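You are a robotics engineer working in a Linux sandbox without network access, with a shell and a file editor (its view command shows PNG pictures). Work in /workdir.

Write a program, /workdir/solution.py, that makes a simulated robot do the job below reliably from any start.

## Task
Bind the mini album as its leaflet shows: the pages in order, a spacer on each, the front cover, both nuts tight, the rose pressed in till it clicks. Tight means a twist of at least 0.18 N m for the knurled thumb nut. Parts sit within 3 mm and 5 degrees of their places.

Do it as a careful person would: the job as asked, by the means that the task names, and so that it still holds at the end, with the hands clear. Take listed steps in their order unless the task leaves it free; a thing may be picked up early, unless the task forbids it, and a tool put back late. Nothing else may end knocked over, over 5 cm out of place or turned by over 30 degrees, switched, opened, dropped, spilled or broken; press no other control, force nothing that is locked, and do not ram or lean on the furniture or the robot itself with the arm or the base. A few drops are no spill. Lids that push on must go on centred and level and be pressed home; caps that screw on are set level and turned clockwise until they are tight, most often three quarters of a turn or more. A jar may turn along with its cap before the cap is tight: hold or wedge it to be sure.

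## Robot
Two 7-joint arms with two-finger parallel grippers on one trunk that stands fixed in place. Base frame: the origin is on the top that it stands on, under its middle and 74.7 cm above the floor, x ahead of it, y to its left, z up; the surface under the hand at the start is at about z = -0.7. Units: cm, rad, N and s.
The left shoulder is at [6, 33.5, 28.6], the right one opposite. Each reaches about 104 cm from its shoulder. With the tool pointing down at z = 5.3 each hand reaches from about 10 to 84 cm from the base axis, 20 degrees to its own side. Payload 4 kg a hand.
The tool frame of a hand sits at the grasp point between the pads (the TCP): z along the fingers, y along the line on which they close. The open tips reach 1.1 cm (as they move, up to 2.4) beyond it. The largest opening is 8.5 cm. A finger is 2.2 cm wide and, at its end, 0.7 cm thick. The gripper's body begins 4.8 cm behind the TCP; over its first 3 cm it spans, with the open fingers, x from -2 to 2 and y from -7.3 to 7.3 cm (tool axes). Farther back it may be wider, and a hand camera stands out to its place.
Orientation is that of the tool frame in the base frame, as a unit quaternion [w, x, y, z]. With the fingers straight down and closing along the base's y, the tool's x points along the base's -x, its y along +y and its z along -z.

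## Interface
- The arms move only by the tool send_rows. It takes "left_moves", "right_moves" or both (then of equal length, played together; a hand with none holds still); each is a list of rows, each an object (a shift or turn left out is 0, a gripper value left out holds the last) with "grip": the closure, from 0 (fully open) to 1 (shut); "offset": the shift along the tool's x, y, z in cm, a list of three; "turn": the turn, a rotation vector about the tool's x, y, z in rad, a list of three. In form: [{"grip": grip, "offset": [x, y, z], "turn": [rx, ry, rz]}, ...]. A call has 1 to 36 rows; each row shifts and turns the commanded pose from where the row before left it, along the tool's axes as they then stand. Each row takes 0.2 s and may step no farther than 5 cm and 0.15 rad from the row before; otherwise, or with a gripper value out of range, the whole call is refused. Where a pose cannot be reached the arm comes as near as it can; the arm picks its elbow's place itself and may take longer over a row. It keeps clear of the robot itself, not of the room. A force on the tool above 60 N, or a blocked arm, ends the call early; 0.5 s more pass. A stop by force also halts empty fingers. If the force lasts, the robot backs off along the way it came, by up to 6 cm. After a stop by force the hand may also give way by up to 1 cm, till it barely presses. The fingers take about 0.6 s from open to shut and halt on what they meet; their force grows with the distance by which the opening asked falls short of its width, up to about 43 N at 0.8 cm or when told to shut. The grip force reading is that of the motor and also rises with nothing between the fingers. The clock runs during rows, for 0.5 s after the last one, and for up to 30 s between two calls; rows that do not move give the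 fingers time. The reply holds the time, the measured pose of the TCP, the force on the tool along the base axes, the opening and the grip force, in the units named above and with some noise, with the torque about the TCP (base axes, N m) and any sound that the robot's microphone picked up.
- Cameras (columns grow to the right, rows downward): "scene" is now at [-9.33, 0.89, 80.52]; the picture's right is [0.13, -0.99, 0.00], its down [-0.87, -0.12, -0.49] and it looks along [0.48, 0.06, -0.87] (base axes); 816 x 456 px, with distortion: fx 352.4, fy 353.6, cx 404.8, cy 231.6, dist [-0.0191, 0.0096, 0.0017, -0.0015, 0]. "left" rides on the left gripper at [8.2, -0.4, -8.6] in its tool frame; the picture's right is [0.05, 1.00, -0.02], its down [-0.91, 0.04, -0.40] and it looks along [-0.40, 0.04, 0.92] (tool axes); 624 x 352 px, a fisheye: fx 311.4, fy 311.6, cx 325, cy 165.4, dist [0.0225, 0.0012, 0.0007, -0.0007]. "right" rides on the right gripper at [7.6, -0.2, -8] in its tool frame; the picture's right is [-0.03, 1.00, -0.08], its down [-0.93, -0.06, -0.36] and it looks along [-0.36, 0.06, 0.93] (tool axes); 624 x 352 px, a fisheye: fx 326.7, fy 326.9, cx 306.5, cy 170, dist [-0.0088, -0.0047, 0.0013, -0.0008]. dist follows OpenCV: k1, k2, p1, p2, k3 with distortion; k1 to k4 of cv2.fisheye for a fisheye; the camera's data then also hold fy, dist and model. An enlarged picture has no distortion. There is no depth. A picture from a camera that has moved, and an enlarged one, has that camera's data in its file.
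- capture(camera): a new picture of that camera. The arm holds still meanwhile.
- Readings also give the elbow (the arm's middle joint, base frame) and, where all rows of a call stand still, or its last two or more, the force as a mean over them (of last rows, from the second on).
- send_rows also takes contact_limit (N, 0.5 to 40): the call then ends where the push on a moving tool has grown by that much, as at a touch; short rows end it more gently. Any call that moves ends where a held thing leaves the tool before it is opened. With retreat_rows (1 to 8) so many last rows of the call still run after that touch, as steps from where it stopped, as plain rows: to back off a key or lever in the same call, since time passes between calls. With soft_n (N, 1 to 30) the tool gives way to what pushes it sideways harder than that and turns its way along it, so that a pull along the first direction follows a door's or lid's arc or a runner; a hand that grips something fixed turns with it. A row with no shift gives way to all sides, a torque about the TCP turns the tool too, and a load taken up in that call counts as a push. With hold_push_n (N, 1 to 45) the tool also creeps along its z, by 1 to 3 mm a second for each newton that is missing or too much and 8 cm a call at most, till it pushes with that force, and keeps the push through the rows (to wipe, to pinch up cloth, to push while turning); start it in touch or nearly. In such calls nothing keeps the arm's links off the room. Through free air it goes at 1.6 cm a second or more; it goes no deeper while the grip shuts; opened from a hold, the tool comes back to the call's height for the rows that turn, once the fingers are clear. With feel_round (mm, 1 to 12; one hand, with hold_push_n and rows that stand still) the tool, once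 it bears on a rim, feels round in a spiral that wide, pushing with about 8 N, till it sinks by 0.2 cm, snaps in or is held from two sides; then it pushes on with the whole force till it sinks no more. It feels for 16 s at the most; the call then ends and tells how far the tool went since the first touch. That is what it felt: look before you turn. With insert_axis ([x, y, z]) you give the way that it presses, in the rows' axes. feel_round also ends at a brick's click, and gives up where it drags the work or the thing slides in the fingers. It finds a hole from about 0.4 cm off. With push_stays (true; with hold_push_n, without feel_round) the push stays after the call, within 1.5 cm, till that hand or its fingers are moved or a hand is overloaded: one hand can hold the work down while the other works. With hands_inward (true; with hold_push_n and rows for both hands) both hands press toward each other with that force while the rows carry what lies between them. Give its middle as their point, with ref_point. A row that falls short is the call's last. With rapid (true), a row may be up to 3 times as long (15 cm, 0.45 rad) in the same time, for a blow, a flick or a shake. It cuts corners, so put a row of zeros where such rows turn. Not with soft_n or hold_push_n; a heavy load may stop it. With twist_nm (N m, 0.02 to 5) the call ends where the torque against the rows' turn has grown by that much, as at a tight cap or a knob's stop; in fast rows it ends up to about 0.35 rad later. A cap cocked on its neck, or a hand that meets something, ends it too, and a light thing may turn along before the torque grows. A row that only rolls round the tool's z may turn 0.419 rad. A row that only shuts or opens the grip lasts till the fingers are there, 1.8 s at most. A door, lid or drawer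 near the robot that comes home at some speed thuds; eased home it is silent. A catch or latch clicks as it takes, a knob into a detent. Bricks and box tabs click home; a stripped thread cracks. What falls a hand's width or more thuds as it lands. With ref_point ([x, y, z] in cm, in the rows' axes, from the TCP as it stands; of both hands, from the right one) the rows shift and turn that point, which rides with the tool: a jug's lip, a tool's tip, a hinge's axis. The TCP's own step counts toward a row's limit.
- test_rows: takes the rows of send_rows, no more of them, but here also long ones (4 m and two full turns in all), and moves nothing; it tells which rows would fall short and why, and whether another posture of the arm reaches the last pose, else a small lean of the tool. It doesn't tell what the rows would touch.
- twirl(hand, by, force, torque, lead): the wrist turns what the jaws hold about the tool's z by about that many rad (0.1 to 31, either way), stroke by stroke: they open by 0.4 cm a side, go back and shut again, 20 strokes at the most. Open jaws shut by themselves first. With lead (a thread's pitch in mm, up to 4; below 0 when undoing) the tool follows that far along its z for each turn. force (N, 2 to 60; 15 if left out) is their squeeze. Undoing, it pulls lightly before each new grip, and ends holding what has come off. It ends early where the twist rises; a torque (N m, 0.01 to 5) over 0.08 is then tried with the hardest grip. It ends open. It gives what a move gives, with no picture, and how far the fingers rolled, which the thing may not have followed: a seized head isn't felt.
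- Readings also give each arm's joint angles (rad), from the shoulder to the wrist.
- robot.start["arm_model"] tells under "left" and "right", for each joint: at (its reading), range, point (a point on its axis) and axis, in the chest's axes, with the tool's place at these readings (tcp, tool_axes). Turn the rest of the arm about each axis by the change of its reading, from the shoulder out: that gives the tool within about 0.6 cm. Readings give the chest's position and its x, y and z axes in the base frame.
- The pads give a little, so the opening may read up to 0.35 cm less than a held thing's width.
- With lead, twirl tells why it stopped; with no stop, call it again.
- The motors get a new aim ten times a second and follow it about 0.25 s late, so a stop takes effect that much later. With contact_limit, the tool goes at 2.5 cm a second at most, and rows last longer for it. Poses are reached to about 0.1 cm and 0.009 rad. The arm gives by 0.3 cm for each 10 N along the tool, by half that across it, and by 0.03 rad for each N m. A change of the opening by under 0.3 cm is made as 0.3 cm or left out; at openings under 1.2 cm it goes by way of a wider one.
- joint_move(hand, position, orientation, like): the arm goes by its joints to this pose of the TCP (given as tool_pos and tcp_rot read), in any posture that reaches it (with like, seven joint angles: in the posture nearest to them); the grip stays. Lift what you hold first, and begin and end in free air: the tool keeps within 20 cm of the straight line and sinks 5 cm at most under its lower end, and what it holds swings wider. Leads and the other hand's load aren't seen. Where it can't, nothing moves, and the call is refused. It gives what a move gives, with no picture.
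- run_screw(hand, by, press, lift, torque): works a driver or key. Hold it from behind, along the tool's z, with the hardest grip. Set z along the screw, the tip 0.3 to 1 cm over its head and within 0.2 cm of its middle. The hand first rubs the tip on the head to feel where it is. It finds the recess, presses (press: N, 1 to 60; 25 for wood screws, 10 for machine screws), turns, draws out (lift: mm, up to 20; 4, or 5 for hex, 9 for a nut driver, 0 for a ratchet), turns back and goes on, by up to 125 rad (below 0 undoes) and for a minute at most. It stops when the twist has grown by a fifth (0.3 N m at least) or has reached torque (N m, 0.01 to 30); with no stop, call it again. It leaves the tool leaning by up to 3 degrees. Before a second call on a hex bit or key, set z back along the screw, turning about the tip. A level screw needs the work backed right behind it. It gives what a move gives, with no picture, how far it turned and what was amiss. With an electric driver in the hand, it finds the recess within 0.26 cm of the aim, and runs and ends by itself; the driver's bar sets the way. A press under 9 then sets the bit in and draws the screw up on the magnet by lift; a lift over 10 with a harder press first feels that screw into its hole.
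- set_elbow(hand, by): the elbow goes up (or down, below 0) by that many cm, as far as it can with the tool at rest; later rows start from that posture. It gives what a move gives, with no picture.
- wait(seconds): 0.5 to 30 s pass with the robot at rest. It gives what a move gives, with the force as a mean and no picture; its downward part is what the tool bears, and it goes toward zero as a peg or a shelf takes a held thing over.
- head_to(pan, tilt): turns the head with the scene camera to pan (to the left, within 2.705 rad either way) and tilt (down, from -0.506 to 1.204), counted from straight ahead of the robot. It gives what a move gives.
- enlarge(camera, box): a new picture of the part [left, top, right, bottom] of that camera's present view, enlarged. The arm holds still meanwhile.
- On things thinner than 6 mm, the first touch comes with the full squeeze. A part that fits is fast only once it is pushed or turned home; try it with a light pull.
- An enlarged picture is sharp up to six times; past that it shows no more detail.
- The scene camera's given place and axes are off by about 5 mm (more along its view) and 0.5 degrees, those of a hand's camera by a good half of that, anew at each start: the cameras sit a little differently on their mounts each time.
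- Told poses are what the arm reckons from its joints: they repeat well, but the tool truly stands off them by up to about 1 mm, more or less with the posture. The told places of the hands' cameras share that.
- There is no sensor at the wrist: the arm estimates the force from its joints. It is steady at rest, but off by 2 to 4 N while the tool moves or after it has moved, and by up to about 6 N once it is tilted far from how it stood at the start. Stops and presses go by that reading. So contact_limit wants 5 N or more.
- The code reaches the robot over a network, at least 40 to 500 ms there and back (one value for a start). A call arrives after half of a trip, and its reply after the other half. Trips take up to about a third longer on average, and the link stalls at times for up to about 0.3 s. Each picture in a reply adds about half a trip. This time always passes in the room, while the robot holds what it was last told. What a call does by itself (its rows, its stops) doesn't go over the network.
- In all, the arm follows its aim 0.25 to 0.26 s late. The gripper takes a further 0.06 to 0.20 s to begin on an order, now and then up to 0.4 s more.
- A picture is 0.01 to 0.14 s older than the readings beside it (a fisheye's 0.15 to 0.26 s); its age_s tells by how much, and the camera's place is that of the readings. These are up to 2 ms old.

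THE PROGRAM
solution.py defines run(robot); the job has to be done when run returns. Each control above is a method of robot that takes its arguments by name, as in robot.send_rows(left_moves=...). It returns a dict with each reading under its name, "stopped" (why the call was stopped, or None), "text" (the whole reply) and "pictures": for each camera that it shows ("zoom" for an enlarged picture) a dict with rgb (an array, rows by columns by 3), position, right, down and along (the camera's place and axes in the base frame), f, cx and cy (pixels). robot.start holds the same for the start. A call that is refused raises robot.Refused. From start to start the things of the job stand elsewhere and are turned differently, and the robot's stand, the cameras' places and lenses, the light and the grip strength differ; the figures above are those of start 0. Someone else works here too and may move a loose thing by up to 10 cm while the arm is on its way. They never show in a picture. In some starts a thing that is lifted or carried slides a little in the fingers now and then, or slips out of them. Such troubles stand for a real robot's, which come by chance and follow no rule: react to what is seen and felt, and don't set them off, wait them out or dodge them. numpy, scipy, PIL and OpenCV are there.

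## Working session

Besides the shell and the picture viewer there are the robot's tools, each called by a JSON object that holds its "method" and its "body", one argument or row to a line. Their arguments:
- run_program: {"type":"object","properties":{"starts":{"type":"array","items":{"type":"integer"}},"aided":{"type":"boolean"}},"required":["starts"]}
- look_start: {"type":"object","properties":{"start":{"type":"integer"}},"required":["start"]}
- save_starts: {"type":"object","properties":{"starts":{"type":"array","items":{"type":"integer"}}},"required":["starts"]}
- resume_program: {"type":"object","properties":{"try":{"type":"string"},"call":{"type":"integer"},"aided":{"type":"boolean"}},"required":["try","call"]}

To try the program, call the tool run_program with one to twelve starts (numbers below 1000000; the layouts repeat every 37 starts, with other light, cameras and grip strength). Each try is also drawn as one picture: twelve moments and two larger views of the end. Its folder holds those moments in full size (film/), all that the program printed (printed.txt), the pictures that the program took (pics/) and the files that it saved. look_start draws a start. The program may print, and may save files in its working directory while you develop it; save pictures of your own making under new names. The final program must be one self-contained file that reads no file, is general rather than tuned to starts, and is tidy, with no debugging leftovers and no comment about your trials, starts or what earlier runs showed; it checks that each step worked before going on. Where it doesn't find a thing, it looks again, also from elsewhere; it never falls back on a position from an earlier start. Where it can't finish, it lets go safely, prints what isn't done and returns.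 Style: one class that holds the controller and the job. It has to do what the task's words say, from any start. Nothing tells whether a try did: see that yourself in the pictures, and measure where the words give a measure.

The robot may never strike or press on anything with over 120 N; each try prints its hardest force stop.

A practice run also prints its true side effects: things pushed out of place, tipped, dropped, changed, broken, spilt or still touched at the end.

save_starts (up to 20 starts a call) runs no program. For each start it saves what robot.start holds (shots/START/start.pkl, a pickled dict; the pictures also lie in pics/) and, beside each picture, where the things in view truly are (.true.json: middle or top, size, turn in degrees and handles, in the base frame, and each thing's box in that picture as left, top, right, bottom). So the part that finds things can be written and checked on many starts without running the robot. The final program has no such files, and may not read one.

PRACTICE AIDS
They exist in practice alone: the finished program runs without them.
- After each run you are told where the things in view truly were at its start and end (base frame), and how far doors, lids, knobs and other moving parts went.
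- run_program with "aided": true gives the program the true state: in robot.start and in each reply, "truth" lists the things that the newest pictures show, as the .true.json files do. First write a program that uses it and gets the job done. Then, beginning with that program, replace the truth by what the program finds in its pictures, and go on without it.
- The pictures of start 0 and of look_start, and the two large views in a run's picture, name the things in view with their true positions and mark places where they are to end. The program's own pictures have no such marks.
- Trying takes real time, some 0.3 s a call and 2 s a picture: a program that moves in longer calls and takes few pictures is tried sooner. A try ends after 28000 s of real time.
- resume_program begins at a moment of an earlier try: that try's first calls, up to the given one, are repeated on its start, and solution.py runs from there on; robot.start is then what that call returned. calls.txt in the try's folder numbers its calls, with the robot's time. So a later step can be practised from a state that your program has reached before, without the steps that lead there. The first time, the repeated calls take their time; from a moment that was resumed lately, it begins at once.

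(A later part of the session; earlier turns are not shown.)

```bash
cd /workdir && tail -n 32 runs/019_start50/log.txt | cut -c1-250; echo; tail -n 45 runs/019_start56/log.txt | cut -c1-220
```

```text
  76  131.8  look_at v21 red page [1.0] [ 0.09  0.03 -0.04] [-0.003  0.005  0.001] | album: [ 0.04 -3.03  8.75] [-0.006  0.008  0.001]
  78  133.3  fit v22 POSTS 1.00 [-0.02 -0.01  0.04] [ 0.    -0.     0.001]
  82  137.2  look_at v23 red page [1.0] [ 0.01 -0.01  0.03] [-0.001 -0.002 -0.001] | album: [ 0.02 -0.01  6.97] [ 0.003  0.001 -0.001]
  83  139.4  lower 1.05 short 0.00 [-1.7, 0.0, -0.2] err [-0.003 -0.03  -0.045]
  85  140.6  look_at v24 red page [0.95] [0.01 0.01 0.02] [ 0.    -0.002  0.001] | album: [-0.02 -0.02  5.91] [ 0.003 -0.     0.   ]
  86  144.7  lower 5.74 short 0.00 [-2.3, 1.5, 1.9] err [ 0.047 -0.02   0.002]
  91  150.2  look_at v25 red page [0.98] [ 0.02 -0.02  0.03] [ 0.003  0.001 -0.   ] | album: [ 0.02 -0.02  0.23] [ 0.003  0.001 -0.   ]
  91  150.2  ==== checkpoint 1 laying in the spacer 02:55:29 cpu 8
  93  154.9  plan 5 right cost 5.9 side 3.14 lean 0.00 shift -0.0 turn 0.00 [  9.71 -32.05   0.81] [-0.001  0.001 -0.187]
  97  161.9  look_at v27 spacer [1.0] [-0.03 -0.98 -0.3 ] [ 0.007  0.002 -0.002] | album: [  9.49 -33.01   0.51] [ 0.007  0.002 -0.189]
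 101  166.5  look_at v28 spacer [0.97] [ 0.01 -0.01 -0.03] [ 0.007 -0.002 -0.001] | album: [  9.5  -33.02   0.47] [ 0.014  0.    -0.189]
 103  169.8  lower 1.20 short 0.00 [-0.8, -1.3, 2.4] err [-0.041 -0.033 -0.029]
 104  171.1  shut 2.04 88.5 [-0.6, -1.2, 2.9]
 108  177.6  look_at v29 spacer [0.9, 0.39] [ 0.02 -0.08 -0.01] [-0.002  0.001  0.009] | album: [ 2.97 -3.02  9.63] [-0.002 -0.001  0.004]
 110  179.1  fit v30 POSTS 1.00 [ 0.02 -0.01  0.02] [-0. -0. -0.]
 114  183.1  look_at v31 spacer [0.93, 0.12] [-0.04  0.01  0.04] [0.006 0.003 0.   ] | album: [-0.02  0.01  7.59] [ 0.004 -0.     0.004]
 117  185.6  look_at v32 spacer [0.94, 0.41, 0.17] [ 0.01 -0.01  0.01] [-0.     0.001 -0.002] | album: [-0.01  0.    7.58] [ 0.004  0.    -0.005]
 118  187.8  lower 1.05 short 0.00 [-1.0, 0.6, 1.9] err [ 0.017  0.016 -0.002]
 120  189.0  look_at v33 spacer [0.95] [-0.01 -0.01  0.02] [ 0.005 -0.001  0.   ] | album: [ 0.05 -0.01  6.5 ] [ 0.007 -0.    -0.005]
 121  190.8  send_rows ["stopped in row 3 (right hand): the force on the tool changed by as much as was asked; the commanded pose now lies on the row's line, as far along as the tool got"] [0.5, -1.1, 2.2]
 122  192.0  send_rows ["stopped in row 3 (right hand): the force on the tool changed by as much as was asked; the commanded pose now lies on the row's line, as far along as the tool got"] [0.0, -1.2, 0.0]
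 122  192.0  lower 5.52 short 5.20 [0.0, -1.2, 0.0] err [0. 0. 0.]
 125  201.7  lower 9.23 short 0.00 [-1.8, -0.1, 0.9] err [0.04  0.001 0.072]
 127  204.9  TROUBLE in inspect a place is out of reach
 129  206.8  TROUBLE in inspect a place is out of reach
 131  208.9  TROUBLE in inspect a place is out of reach
 133  210.8  TROUBLE in inspect a place is out of reach
 135  212.8  TROUBLE in inspect a place is out of reach
 137  215.1  TROUBLE in inspect a place is out of reach
 139  217.0  TROUBLE in inspect a place is out of reach
 139  217.0  GIVING UP a place is out of reach
 139  217.0  ==== checkpoint end 02:56:58 cpu 10

 102  149.7  send_rows ["stopped in row 10 (left hand): the force on the tool changed by as much as was asked; the commanded pose now lies on the row's line, as far along as the tool got"] [-0.7, 0.2, 2.2]
 103  150.9  lower 5.77 short 0.00 [-1.0, -0.4, 6.2] err [ 0.018 -0.106  0.217]
 108  156.5  look_at v29 red page [0.92] [ 0.11 -0.32  0.04] [ 0. -0.  0.] | album: [ 0.11 -0.32  0.24] [ 0. -0.  0.]
 108  156.5  ==== checkpoint 1 laying in the spacer 02:56:13 cpu 9
 110  160.5  plan 5 left cost 6.4 side 0.00 lean 0.00 shift 0.0 turn 0.00 [ -4.45 -34.81   0.51] [ 0.001 -0.003  0.009]
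 114  167.3  look_at v31 spacer [1.0, 0.62] [-0.26  0.03  0.05] [-0.005  0.001 -0.009] | album: [ -4.71 -34.78   0.56] [-0.004 -0.002 -0.   ]
 118  171.6  look_at v32 spacer [1.0] [-0.    0.   -0.04] [-0.     0.003  0.   ] | album: [ -4.72 -34.77   0.52] [-0.004  0.001 -0.   ]
 120  174.7  lower 1.20 short 0.00 [0.9, 1.0, 1.4] err [0.021 0.007 0.013]
 121  176.2  shut 2.05 52.8 [1.0, 0.9, 1.6]
 125  182.9  look_at v33 spacer [0.95, 0.14] [ 0.   -0.03 -0.02] [ 0.001  0.001 -0.001] | album: [-2.97 -3.02  9.6 ] [-0.001 -0.001 -0.002]
 127  184.4  fit v34 POSTS 0.19 [-0.1   0.07  0.  ] [-0.    -0.     0.009]
 131  188.2  look_at v35 spacer [0.95, 0.34, 0.1] [0.06 0.   0.06] [-0.007  0.002 -0.001] | album: [0.01 0.02 7.52] [-0.009  0.002 -0.003]
 132  190.1  send_rows ["stopped in row 4 (left hand): the force on the tool changed by as much as was asked; the commanded pose now lies on the row's line, as far along as the tool got"] [0.1, -0.2, 0.1]
 133  191.5  send_rows ["stopped in row 4 (left hand): the force on the tool changed by as much as was asked; the commanded pose now lies on the row's line, as far along as the tool got"] [0.1, 0.7, -0.5]
 133  191.5  lower 1.05 short 0.80 [0.1, 0.7, -0.5] err [0. 0. 0.]
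 135  192.6  look_at v36 spacer [0.95, 0.44, 0.39] [-0.02 -0.03 -0.03] [ 0.004 -0.     0.   ] | album: [-0.   -0.    7.22] [-0.004  0.001 -0.002]
 139  195.9  look_at v37 spacer [0.95, 0.4, 0.36] [-0.   -0.   -0.02] [-0.001  0.001  0.   ] | album: [-0.03  0.02  7.47] [0.002 0.003 0.006]
 142  198.2  look_at v38 spacer [0.97, 0.4, 0.38] [0.   0.01 0.02] [ 0. -0. -0.] | album: [-0.01  0.04  7.5 ] [ 0.003  0.003 -0.002]
 143  199.9  send_rows ["stopped in row 4 (left hand): the force on the tool changed by as much as was asked; the commanded pose now lies on the row's line, as far along as the tool got"] [0.0, -1.0, 0.0]
 144  201.2  send_rows ["stopped in row 3 (left hand): the force on the tool changed by as much as was asked; the commanded pose now lies on the row's line, as far along as the tool got"] [0.9, -0.3, 0.0]
 144  201.2  lower 1.05 short 0.74 [0.9, -0.3, 0.0] err [0. 0. 0.]
 146  202.4  look_at v39 spacer [0.97, 0.46, 0.36] [-0.04  0.02 -0.01] [ 0.003 -0.001 -0.001] | album: [0.03 0.01 7.22] [-0.002  0.001 -0.003]
 150  205.7  look_at v40 spacer [0.96, 0.35, 0.05] [-0.   -0.02  0.02] [-0.003  0.002 -0.   ] | album: [0.03 0.04 7.54] [-0.003 -0.007 -0.003]
 153  208.0  look_at v41 spacer [0.97, 0.36] [0.03 0.02 0.  ] [ 0.001 -0.    -0.   ] | album: [-0.07  0.03  7.43] [ 0.005  0.003 -0.003]
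 156  210.2  look_at v42 spacer [0.94, 0.4, 0.36] [ 0.   -0.03 -0.01] [-0.001 -0.002 -0.001] | album: [ 0.05 -0.06  7.54] [-0.006  0.001  0.005]
 159  212.5  look_at v43 spacer [0.95, 0.37] [0.06 0.04 0.04] [ 0.001  0.001 -0.   ] | album: [-0.    0.02  7.49] [ 0.006  0.003 -0.003]
 160  214.2  send_rows ["stopped in row 4 (left hand): the force on the tool changed by as much as was asked; the commanded pose now lies on the row's line, as far along as the tool got"] [-0.1, -0.7, 0.3]
 161  215.5  send_rows ["stopped in row 3 (left hand): the force on the tool changed by as much as was asked; the commanded pose now lies on the row's line, as far along as the tool got"] [0.7, -1.6, -0.1]
 161  215.5  lower 1.05 short 0.79 [0.7, -1.6, -0.1] err [0. 0. 0.]
 163  216.6  look_at v44 spacer [0.96, 0.39, 0.4] [0.01 0.01 0.02] [ 0.002 -0.     0.   ] | album: [-0.   -0.01  7.24] [ 0.008  0.003 -0.003]
 167  219.9  look_at v45 spacer [0.95, 0.41, 0.38] [ 0.03 -0.03 -0.  ] [-0.001  0.001 -0.   ] | album: [-0.03  0.01  7.48] [-0.003  0.001 -0.003]
 168  221.8  send_rows ["stopped in row 5 (left hand): the force on the tool changed by as much as was asked; the commanded pose now lies on the row's line, as far along as the tool got"] [-0.8, -0.4, -0.3]
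 169  223.2  send_rows ["stopped in row 3 (left hand): the force on the tool changed by as much as was asked; the commanded pose now lies on the row's line, as far along as the tool got"] [-0.7, -1.6, 0.1]
 169  223.2  lower 1.05 short 0.81 [-0.7, -1.6, 0.1] err [0. 0. 0.]
 171  224.3  look_at v46 spacer [0.97, 0.41, 0.34] [-0.01 -0.01 -0.01] [-0.004  0.002  0.001] | album: [-0.    0.04  7.21] [-0.005 -0.001  0.004]
 175  234.5  lower 9.08 short 0.00 [0.7, -0.6, 1.6] err [-0.009  0.012  0.012]
 177  237.1  TROUBLE in inspect a place is out of reach
 179  239.0  TROUBLE in inspect a place is out of reach
 181  240.9  TROUBLE in inspect a place is out of reach
 183  242.9  TROUBLE in inspect a place is out of reach
 185  245.0  TROUBLE in inspect a place is out of reach
 187  246.9  TROUBLE in inspect a place is out of reach
 189  248.8  TROUBLE in inspect a place is out of reach
 189  248.8  GIVING UP a place is out of reach
 189  248.8  ==== checkpoint end 02:58:37 cpu 12
```

```bash
cd /workdir && sed -n '/checkpoint 0 /,/checkpoint 1 /p' runs/019_start56/log.txt | cut -c1-230; grep -n -B12 -A8 "lower 5.86 short 5.55" runs/013_start5/log.txt | cut -c1-230
```

```text
  60   95.7  ==== checkpoint 0 laying in the red page 02:54:31 cpu 5
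  62   99.4  plan 1 left cost 4.2 side 1.57 lean 0.00 shift -0.0 turn 0.00 [-4.93 33.91  0.15] [-0.01   0.     0.006]
  66  108.0  look_at v19 red page [1.0, 0.51, 0.39] [0.34 0.07 0.51] [ 0.012  0.    -0.006] | album: [-4.58 33.99  0.65] [ 0.002  0.    -0.   ]
  70  112.2  look_at v20 red page [1.0] [-0.   -0.01 -0.03] [-0.001 -0.     0.   ] | album: [-4.58 33.98  0.62] [ 0.001 -0.    -0.   ]
  72  115.4  lower 1.20 short 0.00 [0.6, 0.2, 0.7] err [-0.005  0.004 -0.02 ]
  73  117.1  shut 2.75 53.6 [0.7, 0.2, 0.7]
  77  124.7  look_at v21 red page [0.99] [0.05 0.1  0.04] [0.013 0.003 0.   ] | album: [ 0.02 -2.97  8.85] [ 0.004 -0.     0.003]
  79  126.1  fit v22 POSTS 1.00 [-0.01  0.02  0.04] [0. 0. 0.]
  83  129.8  look_at v23 red page [0.99] [ 0.01 -0.05  0.03] [-0.002 -0.001 -0.001] | album: [-0.05 -0.02  6.89] [-0.003 -0.001  0.003]
  86  132.1  look_at v24 red page [0.99] [-0.01  0.02 -0.03] [-0.    -0.002  0.   ] | album: [0.04 0.04 7.02] [0.005 0.001 0.003]
  89  134.3  look_at v25 red page [0.99] [ 0.03 -0.   -0.  ] [0.    0.002 0.001] | album: [ 0.01 -0.01  6.89] [-0.003 -0.001 -0.006]
  92  136.6  look_at v26 red page [0.97] [-0.04 -0.02  0.  ] [-0.    -0.    -0.002] | album: [-0.06  0.06  6.97] [-0.003 -0.001  0.002]
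  95  138.9  look_at v27 red page [1.0] [-0.01  0.02  0.02] [-0.001  0.     0.001] | album: [-0.07  0.07  6.9 ] [ 0.005 -0.     0.003]
  97  141.9  lower 1.05 short 0.00 [0.1, -0.9, 1.6] err [0.008 0.024 0.019]
  99  143.0  look_at v28 red page [0.6, 0.48] [-0.01 -0.04  0.03] [ 0.003 -0.006 -0.002] | album: [ 0.09 -0.04  5.94] [-0.    -0.007 -0.009]
 100  145.2  send_rows ["stopped in row 6 (left hand): the force on the tool changed by as much as was asked; the commanded pose now lies on the row's line, as far along as the tool got"] [2.8, 1.8, 2.7]
 101  146.8  send_rows ["stopped in row 4 (left hand): the force on the tool changed by as much as was asked; the commanded pose now lies on the row's line, as far along as the tool got"] [-0.8, 0.7, -0.2]
 102  149.7  send_rows ["stopped in row 10 (left hand): the force on the tool changed by as much as was asked; the commanded pose now lies on the row's line, as far along as the tool got"] [-0.7, 0.2, 2.2]
 103  150.9  lower 5.77 short 0.00 [-1.0, -0.4, 6.2] err [ 0.018 -0.106  0.217]
 108  156.5  look_at v29 red page [0.92] [ 0.11 -0.32  0.04] [ 0. -0.  0.] | album: [ 0.11 -0.32  0.24] [ 0. -0.  0.]
 108  156.5  ==== checkpoint 1 laying in the spacer 02:56:13 cpu 9
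23- 105  158.0  lower 1.20 short 0.00 [2.1, 0.9, 1.7] err [-0.036  0.012  0.037]
24- 106  159.0  shut 2.15 40.6 [1.9, 1.0, 2.0]
25- 110  165.7  look_at v29 spacer [0.95] [-0.   -0.01  0.03] [-0.     0.002 -0.002] | album: [-3.   -3.    9.71] [0.004 0.005 0.003]
26- 112  166.9  fit v30 POSTS 1.00 [0.   0.01 0.05] [-0.     0.001  0.002]
27- 116  170.6  look_at v31 spacer [0.97] [0.   0.04 0.01] [-0.001 -0.     0.001] | album: [0.02 0.07 7.93] [ 0.003 -0.002  0.004]
28- 119  172.7  look_at v32 spacer [0.94] [-0.   -0.02  0.01] [ 0.002 -0.003 -0.002] | album: [ 0.05 -0.05  8.03] [-0.006  0.005  0.004]
29- 122  174.8  look_at v33 spacer [0.97, 0.11] [-0.01 -0.01 -0.02] [-0.003  0.003  0.003] | album: [-0.08  0.03  7.91] [ 0.002  0.001 -0.005]
30- 125  176.9  look_at v34 spacer [0.97] [0.03 0.03 0.02] [ 0.002 -0.005 -0.003] | album: [0.04 0.07 8.03] [ 0.004 -0.003  0.004]
31- 128  178.9  look_at v35 spacer [0.95] [-0.   -0.01  0.01] [-0.005  0.002 -0.002] | album: [ 0.05 -0.04  8.01] [-0.009 -0.003  0.004]
32- 130  181.7  lower 1.05 short 0.00 [3.4, 1.5, 1.2] err [-0.012  0.003  0.014]
33- 132  182.8  look_at v36 spacer [0.94, 0.33] [ 0.    0.01 -0.01] [ 0.004  0.    -0.001] | album: [-0.03  0.    6.89] [0.001 0.008 0.004]
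34- 133  184.1  send_rows ["stopped in row 3 (left hand): the force on the tool changed by as much as was asked; the commanded pose now lies on the row's line, as far along as the tool got"] [1.9, 0.5, 2.1]
35: 133  184.1  lower 5.86 short 5.55 [1.9, 0.5, 2.1] err [0. 0. 0.]
36- 138  188.8  look_at v37 spacer [0.35, 0.32] None | album: None
37- 138  188.8  seated False
38- 138  188.8  ==== checkpoint 2 cpu 11
39- 141  193.5  plan 1 left cost 3.0 side 1.57 lean 0.00 turn 0.00 [ 0.224  0.358 -0.006  2.11  -0.003  0.673 -1.723] [40.17 30.8   0.73] [-0.004 -0.    -0.075]
40- 145  201.0  look_at v39 orange page [1.0, 0.38, 0.39] [-0.76  0.62  1.05] [ 0.006 -0.002  0.009] | album: [ 8.85 19.18  0.68] [ 0.002 -0.002 -0.   ]
41- 149  205.0  look_at v40 orange page [1.0] [-0.04 -0.04 -0.02] [-0.001  0.001 -0.   ] | album: [ 8.81 19.14  0.65] [ 0.001 -0.001 -0.001]
42- 151  207.9  lower 1.20 short 0.00 [3.4, 0.5, 3.5] err [-0.021  0.026  0.01 ]
43- 152  208.9  shut 3.05 40.6 [3.4, 0.4, 3.5]
```

```bash
cd /workdir && cat runs/019_start56/printed.txt | cut -c1-400 | head -20; python3 - <<'E'
import pickle,glob,numpy as np
for run in sorted(glob.glob('runs/01[389]_*')):
    try: S=pickle.load(open(run+'/store.pkl','rb'))
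    except Exception as e: print(run,e); continue
    last={}
    if run.endswith('56'):
        for t in S[0]['truth']: print({k:v for k,v in t.items() if k in('name','centre','size')})
    for i,s in enumerate(S):
        for t in s['truth'] or []:
            n=t['name']; c=np.array(t.get('centre',t.get('top',[0,0,0])))
            if n in last and np.linalg.norm((c-last[n][1])[:2])>0.25 and abs(c[2]-last[n][1][2])<0.1 and sum(u['name']==n for u in S[0]['truth'])<=1 and not n.startswith(('knurl','spacer','wood')):
                print(run[5:],n,last[n][0],i,last[n][1],c)
            last[n]=(i,c)
E
```

```text
Trying again: the spacer doesn't go onto the posts.
Trying again: a place is out of reach.
Trying again: a place is out of reach.
Trying again: a place is out of reach.
Trying again: a place is out of reach.
Trying again: a place is out of reach.
Trying again: a place is out of reach.
GIVING UP a place is out of reach
{'name': 'red album page', 'centre': [34.1, 40.5, 1.6], 'size': [12.6, 9.8, 1.0]}
{'name': 'spine spacer', 'centre': [38.2, -23.8, 0.8], 'size': [2.0, 9.8, 0.8]}
{'name': 'orange album page', 'centre': [44.2, 22.8, 1.6], 'size': [12.6, 9.8, 1.0]}
{'name': 'spine spacer', 'centre': [33.9, -29.3, 0.8], 'size': [2.0, 9.8, 0.8]}
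{'name': 'green album page', 'centre': [38.1, -12.9, 1.6], 'size': [12.6, 9.8, 1.0]}
{'name': 'spine spacer', 'centre': [33.8, -34.2, 0.8], 'size': [2.0, 9.8, 0.8]}
{'name': 'blue album page', 'centre': [46.9, 38.3, 1.6], 'size': [12.6, 9.8, 1.0]}
{'name': 'spine spacer', 'centre': [23.4, -21.7, 0.8], 'size': [2.0, 9.8, 0.8]}
{'name': 'purple album page', 'centre': [31.4, 25.0, 1.6], 'size': [12.6, 9.8, 1.0]}
{'name': 'spine spacer', 'centre': [22.5, -26.7, 0.8], 'size': [2.0, 9.8, 0.8]}
{'name': 'album front cover', 'centre': [25.2, -10.7, 1.7], 'size': [13.2, 10.4, 1.2]}
{'name': 'knurled thumb nut', 'centre': [23.7, -30.6, 1.0], 'size': [2.4, 2.3, 1.1]}
{'name': 'knurled thumb nut', 'centre': [16.4, -29.6, 1.0], 'size': [2.4, 2.3, 1.1]}
{'name': 'resin rose', 'centre': [45.0, 10.9, 1.3], 'size': [3.0, 3.0, 1.8]}
019_start56 orange album page 28 29 [44.2 22.8  1.6] [44.1 22.5  1.6]
019_start56 green album page 28 29 [ 38.1 -12.9   1.6] [ 38.  -13.2   1.6]
019_start56 blue album page 28 29 [46.9 38.3  1.6] [46.8 38.   1.6]
019_start56 purple album page 28 29 [31.4 25.   1.6] [31.3 24.7  1.6]
019_start56 album front cover 28 29 [ 25.2 -10.7   1.7] [ 25.2 -11.    1.7]
019_start56 resin rose 28 29 [45.  10.9  1.3] [44.9 10.5  1.3]
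019_start56 album work board 28 29 [34.7  6.   0.4] [34.7  5.7  0.4]
```

```bash
cd /workdir && grep -h "look_at.* nut" runs/01[3-9]_*/log.txt | awk -F'album:' '{ if ($2 ~ /^ \[ ?-?3\.[1-6]/) print }' | grep -E " (6\.[3-9][0-9]*|7\.[0-3][0-9]*) ?\]" | sed 's/\] \[[^]]*\] | album/ |/' | cut -c1-130 | head -50; grep -h "POSTS" runs/01[389]_*/log.txt | awk '{print $6}' | sort -n | head -12 | tr '\n' ' '
```

```text
 480  629.4  look_at v121 nut [0.96, 0.2] [-0.   -0.02  0.01 |: [-3.32 -0.02  6.8 ] [0.004 0.006 0.002]
 483  648.1  look_at v122 nut [0.93, 0.24] [ 0.02  0.07 -0.04 |: [-3.32  0.    6.78] [ 0.005 -0.001 -0.911]
 486  680.5  look_at v123 nut [0.94, 0.22] [ 0.04 -0.02 -0.04 |: [-3.31 -0.01  6.71] [ 0.001  0.004 -0.913]
 489  739.8  look_at v124 nut [0.85] [-0.01  0.09 -0.31 |: [-3.23 -0.    6.52] [ 0.     0.007 -0.951]
 492  811.3  look_at v125 nut [0.94, 0.21] [-0.01 -0.01 -0.5  |: [-3.22  0.07  6.31] [ 0.009  0.002 -0.792]
 521  847.5  look_at v132 nut [0.97, 0.19] [ 0.05  0.   -0.01 |: [3.27 0.05 6.84] [ 0.001 -0.003  1.572]
 524  872.1  look_at v133 nut [0.97, 0.23, 0.29] [ 0.05 -0.1  -0.02 |: [3.3  0.04 6.78] [-0.006 -0.001  1.705]
 527  904.4  look_at v134 nut [0.92, 0.3, 0.23] [ 0.01 -0.03 -0.03 |: [3.23 0.09 6.71] [-0.014  0.002  1.709]
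 519  663.9  look_at v133 nut [0.94, 0.27] [ 0.04 -0.04 -0.08 |: [-3.42 -0.03  7.34] [-0.006  0.011 -3.005]
 522  697.2  look_at v134 nut [0.92, 0.26] [ 0.04  0.02 -0.22 |: [-3.37 -0.01  7.22] [-0.011  0.02  -2.996]
 583  854.4  look_at v148 nut [0.95] [ 0.01 -0.04 -0.01 |: [ 3.38 -0.02  7.33] [ 0.006  0.003 -3.001]
 586  888.0  look_at v149 nut [0.95] [ 0.04 -0.04  0.03 |: [ 3.38 -0.02  7.23] [ 0.006  0.009 -2.993]
 589  950.0  look_at v150 nut [0.9] [-0.06 -0.05  0.06 |: [ 3.39 -0.02  7.05] [ 0.005  0.012 -3.029]
 592 1013.3  look_at v151 nut [0.93, 0.29] [ 0.08 -0.1   0.07 |: [ 3.46 -0.02  6.85] [0.001 0.003 1.676]
 595 1038.4  look_at v152 nut [0.91, 0.29, 0.25] [ 0.08 -0.04  0.03 |: [ 3.46 -0.09  6.78] [ 0.007  0.004 -3.093]
 505  849.5  look_at v130 nut [0.92, 0.19] [0.   0.   0.02 |: [-3.26 -0.02  6.87] [-0.011  0.003 -0.008]
 508  860.8  look_at v131 nut [0.94, 0.29] [-0.05 -0.09  0.28 |: [-3.21  0.11  6.83] [-0.002  0.025 -3.002]
 511  894.3  look_at v132 nut [0.97] [-0.02 -0.06  0.19 |: [-3.3   0.06  6.7 ] [ 0.006  0.029 -3.004]
 514  954.0  look_at v133 nut [0.95] [-0.03 -0.04 -0.45 |: [-3.27  0.03  6.56] [ 0.009  0.032 -3.041]
 553 1071.6  look_at v143 nut [0.95, 0.22] [-0.03  0.02 -0.01 |: [3.31 0.05 6.94] [ 0.001 -0.001  1.569]
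 556 1091.6  look_at v144 nut [0.94] [ 0.11 -0.08 -0.   |: [3.33 0.02 6.88] [-0.001 -0.005  0.667]
 559 1125.2  look_at v145 nut [0.93] [ 0.03 -0.01 -0.02 |: [3.33 0.04 6.8 ] [-0.002 -0.004  0.665]
 562 1185.3  look_at v146 nut [0.97] [ 0.04  0.02 -0.11 |: [3.35 0.05 6.62] [ 0.003 -0.001  0.625]
 565 1241.1  look_at v147 nut [0.93, 0.28] [ 0.02  0.   -0.12 |: [3.3  0.05 6.49] [ 0.004 -0.004  0.952]
 482  629.9  look_at v0 nut [0.95, 0.19] [-0.05  0.04  0.02 |: [-3.28  0.03  6.77] [ 0.01   0.008 -0.003]
 541  725.2  look_at v2 nut [0.92, 0.28] [ 0.01 -0.05  0.26 |: [-3.29 -0.03  6.47] [-0.001  0.017  1.138]
 482  629.9  look_at v0 nut [0.93, 0.15] [-0.06  0.06  0.02 |: [-3.3   0.05  6.79] [ 0.01   0.007 -0.003]
 485  637.7  look_at v0 nut [0.89] [-0.   -0.02  0.09 |: [-3.24 -0.02  6.9 ] [-0.003  0.003 -0.   ]
 539  729.8  look_at v138 nut [0.92] [-0.06  0.06  0.32 |: [-3.39  0.06  7.13] [ 0.004 -0.003  0.   ]
 543  740.3  look_at v139 nut [0.9] [-0.01  0.02  0.48 |: [-3.33  0.02  7.09] [-0.004  0.001  0.   ]
 610  885.3  look_at v149 nut [0.9] [ 0.02 -0.07  0.27 |: [ 3.35 -0.07  7.09] [ 0.002 -0.002 -0.   ]
 614  892.6  look_at v150 nut [0.92] [ 0.02 -0.06  0.49 |: [ 3.35 -0.06  7.1 ] [-0.003  0.002  0.   ]
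 648  993.0  look_at v151 nut [0.9, 0.36] [ 0.02  0.03 -0.03 |: [-3.3   0.03  6.58] [-0.001  0.002 -0.   ]
 493  646.2  look_at v129 nut [0.95, 0.23] [0.   0.05 0.02 |: [-3.27  0.01  6.91] [ 0.    -0.016  1.572]
 499  651.8  look_at v130 nut [0.81] [-0.06 -0.05  0.06 |: [-3.34 -0.05  7.03] [ 0.001 -0.     0.   ]
 526  686.7  look_at v137 nut [0.95, 0.31] [ 0.02 -0.03  0.   |: [ 3.23 -0.01  6.98] [-0.003  0.002 -0.   ]
 532  692.2  look_at v138 nut [0.92] [-0.03 -0.03  0.06 |: [ 3.25 -0.03  7.03] [-0.002  0.001  0.   ]
 504  783.3  look_at v129 nut [1.0, 0.36] [ 0.04 -0.02 -0.   |: [-3.39  0.02  7.3 ] [-0.  0. -0.]
 510  790.8  look_at v130 nut [0.91] [-0.04  0.02  0.19 |: [-3.38  0.02  7.31] [-0.     0.001 -0.   ]
 537  831.9  look_at v137 nut [0.96, 0.25] [-0.   -0.04 -0.01 |: [3.31 0.04 7.3 ] [-0.003 -0.008  3.141]
 543  839.1  look_at v138 nut [0.88] [-0.02  0.04  0.21 |: [3.33 0.04 7.32] [ 0.002  0.001 -0.   ]
0.19 0.62 0.75 0.75 0.78 0.78 0.79 0.84 0.84 0.85 0.91 0.95 
```

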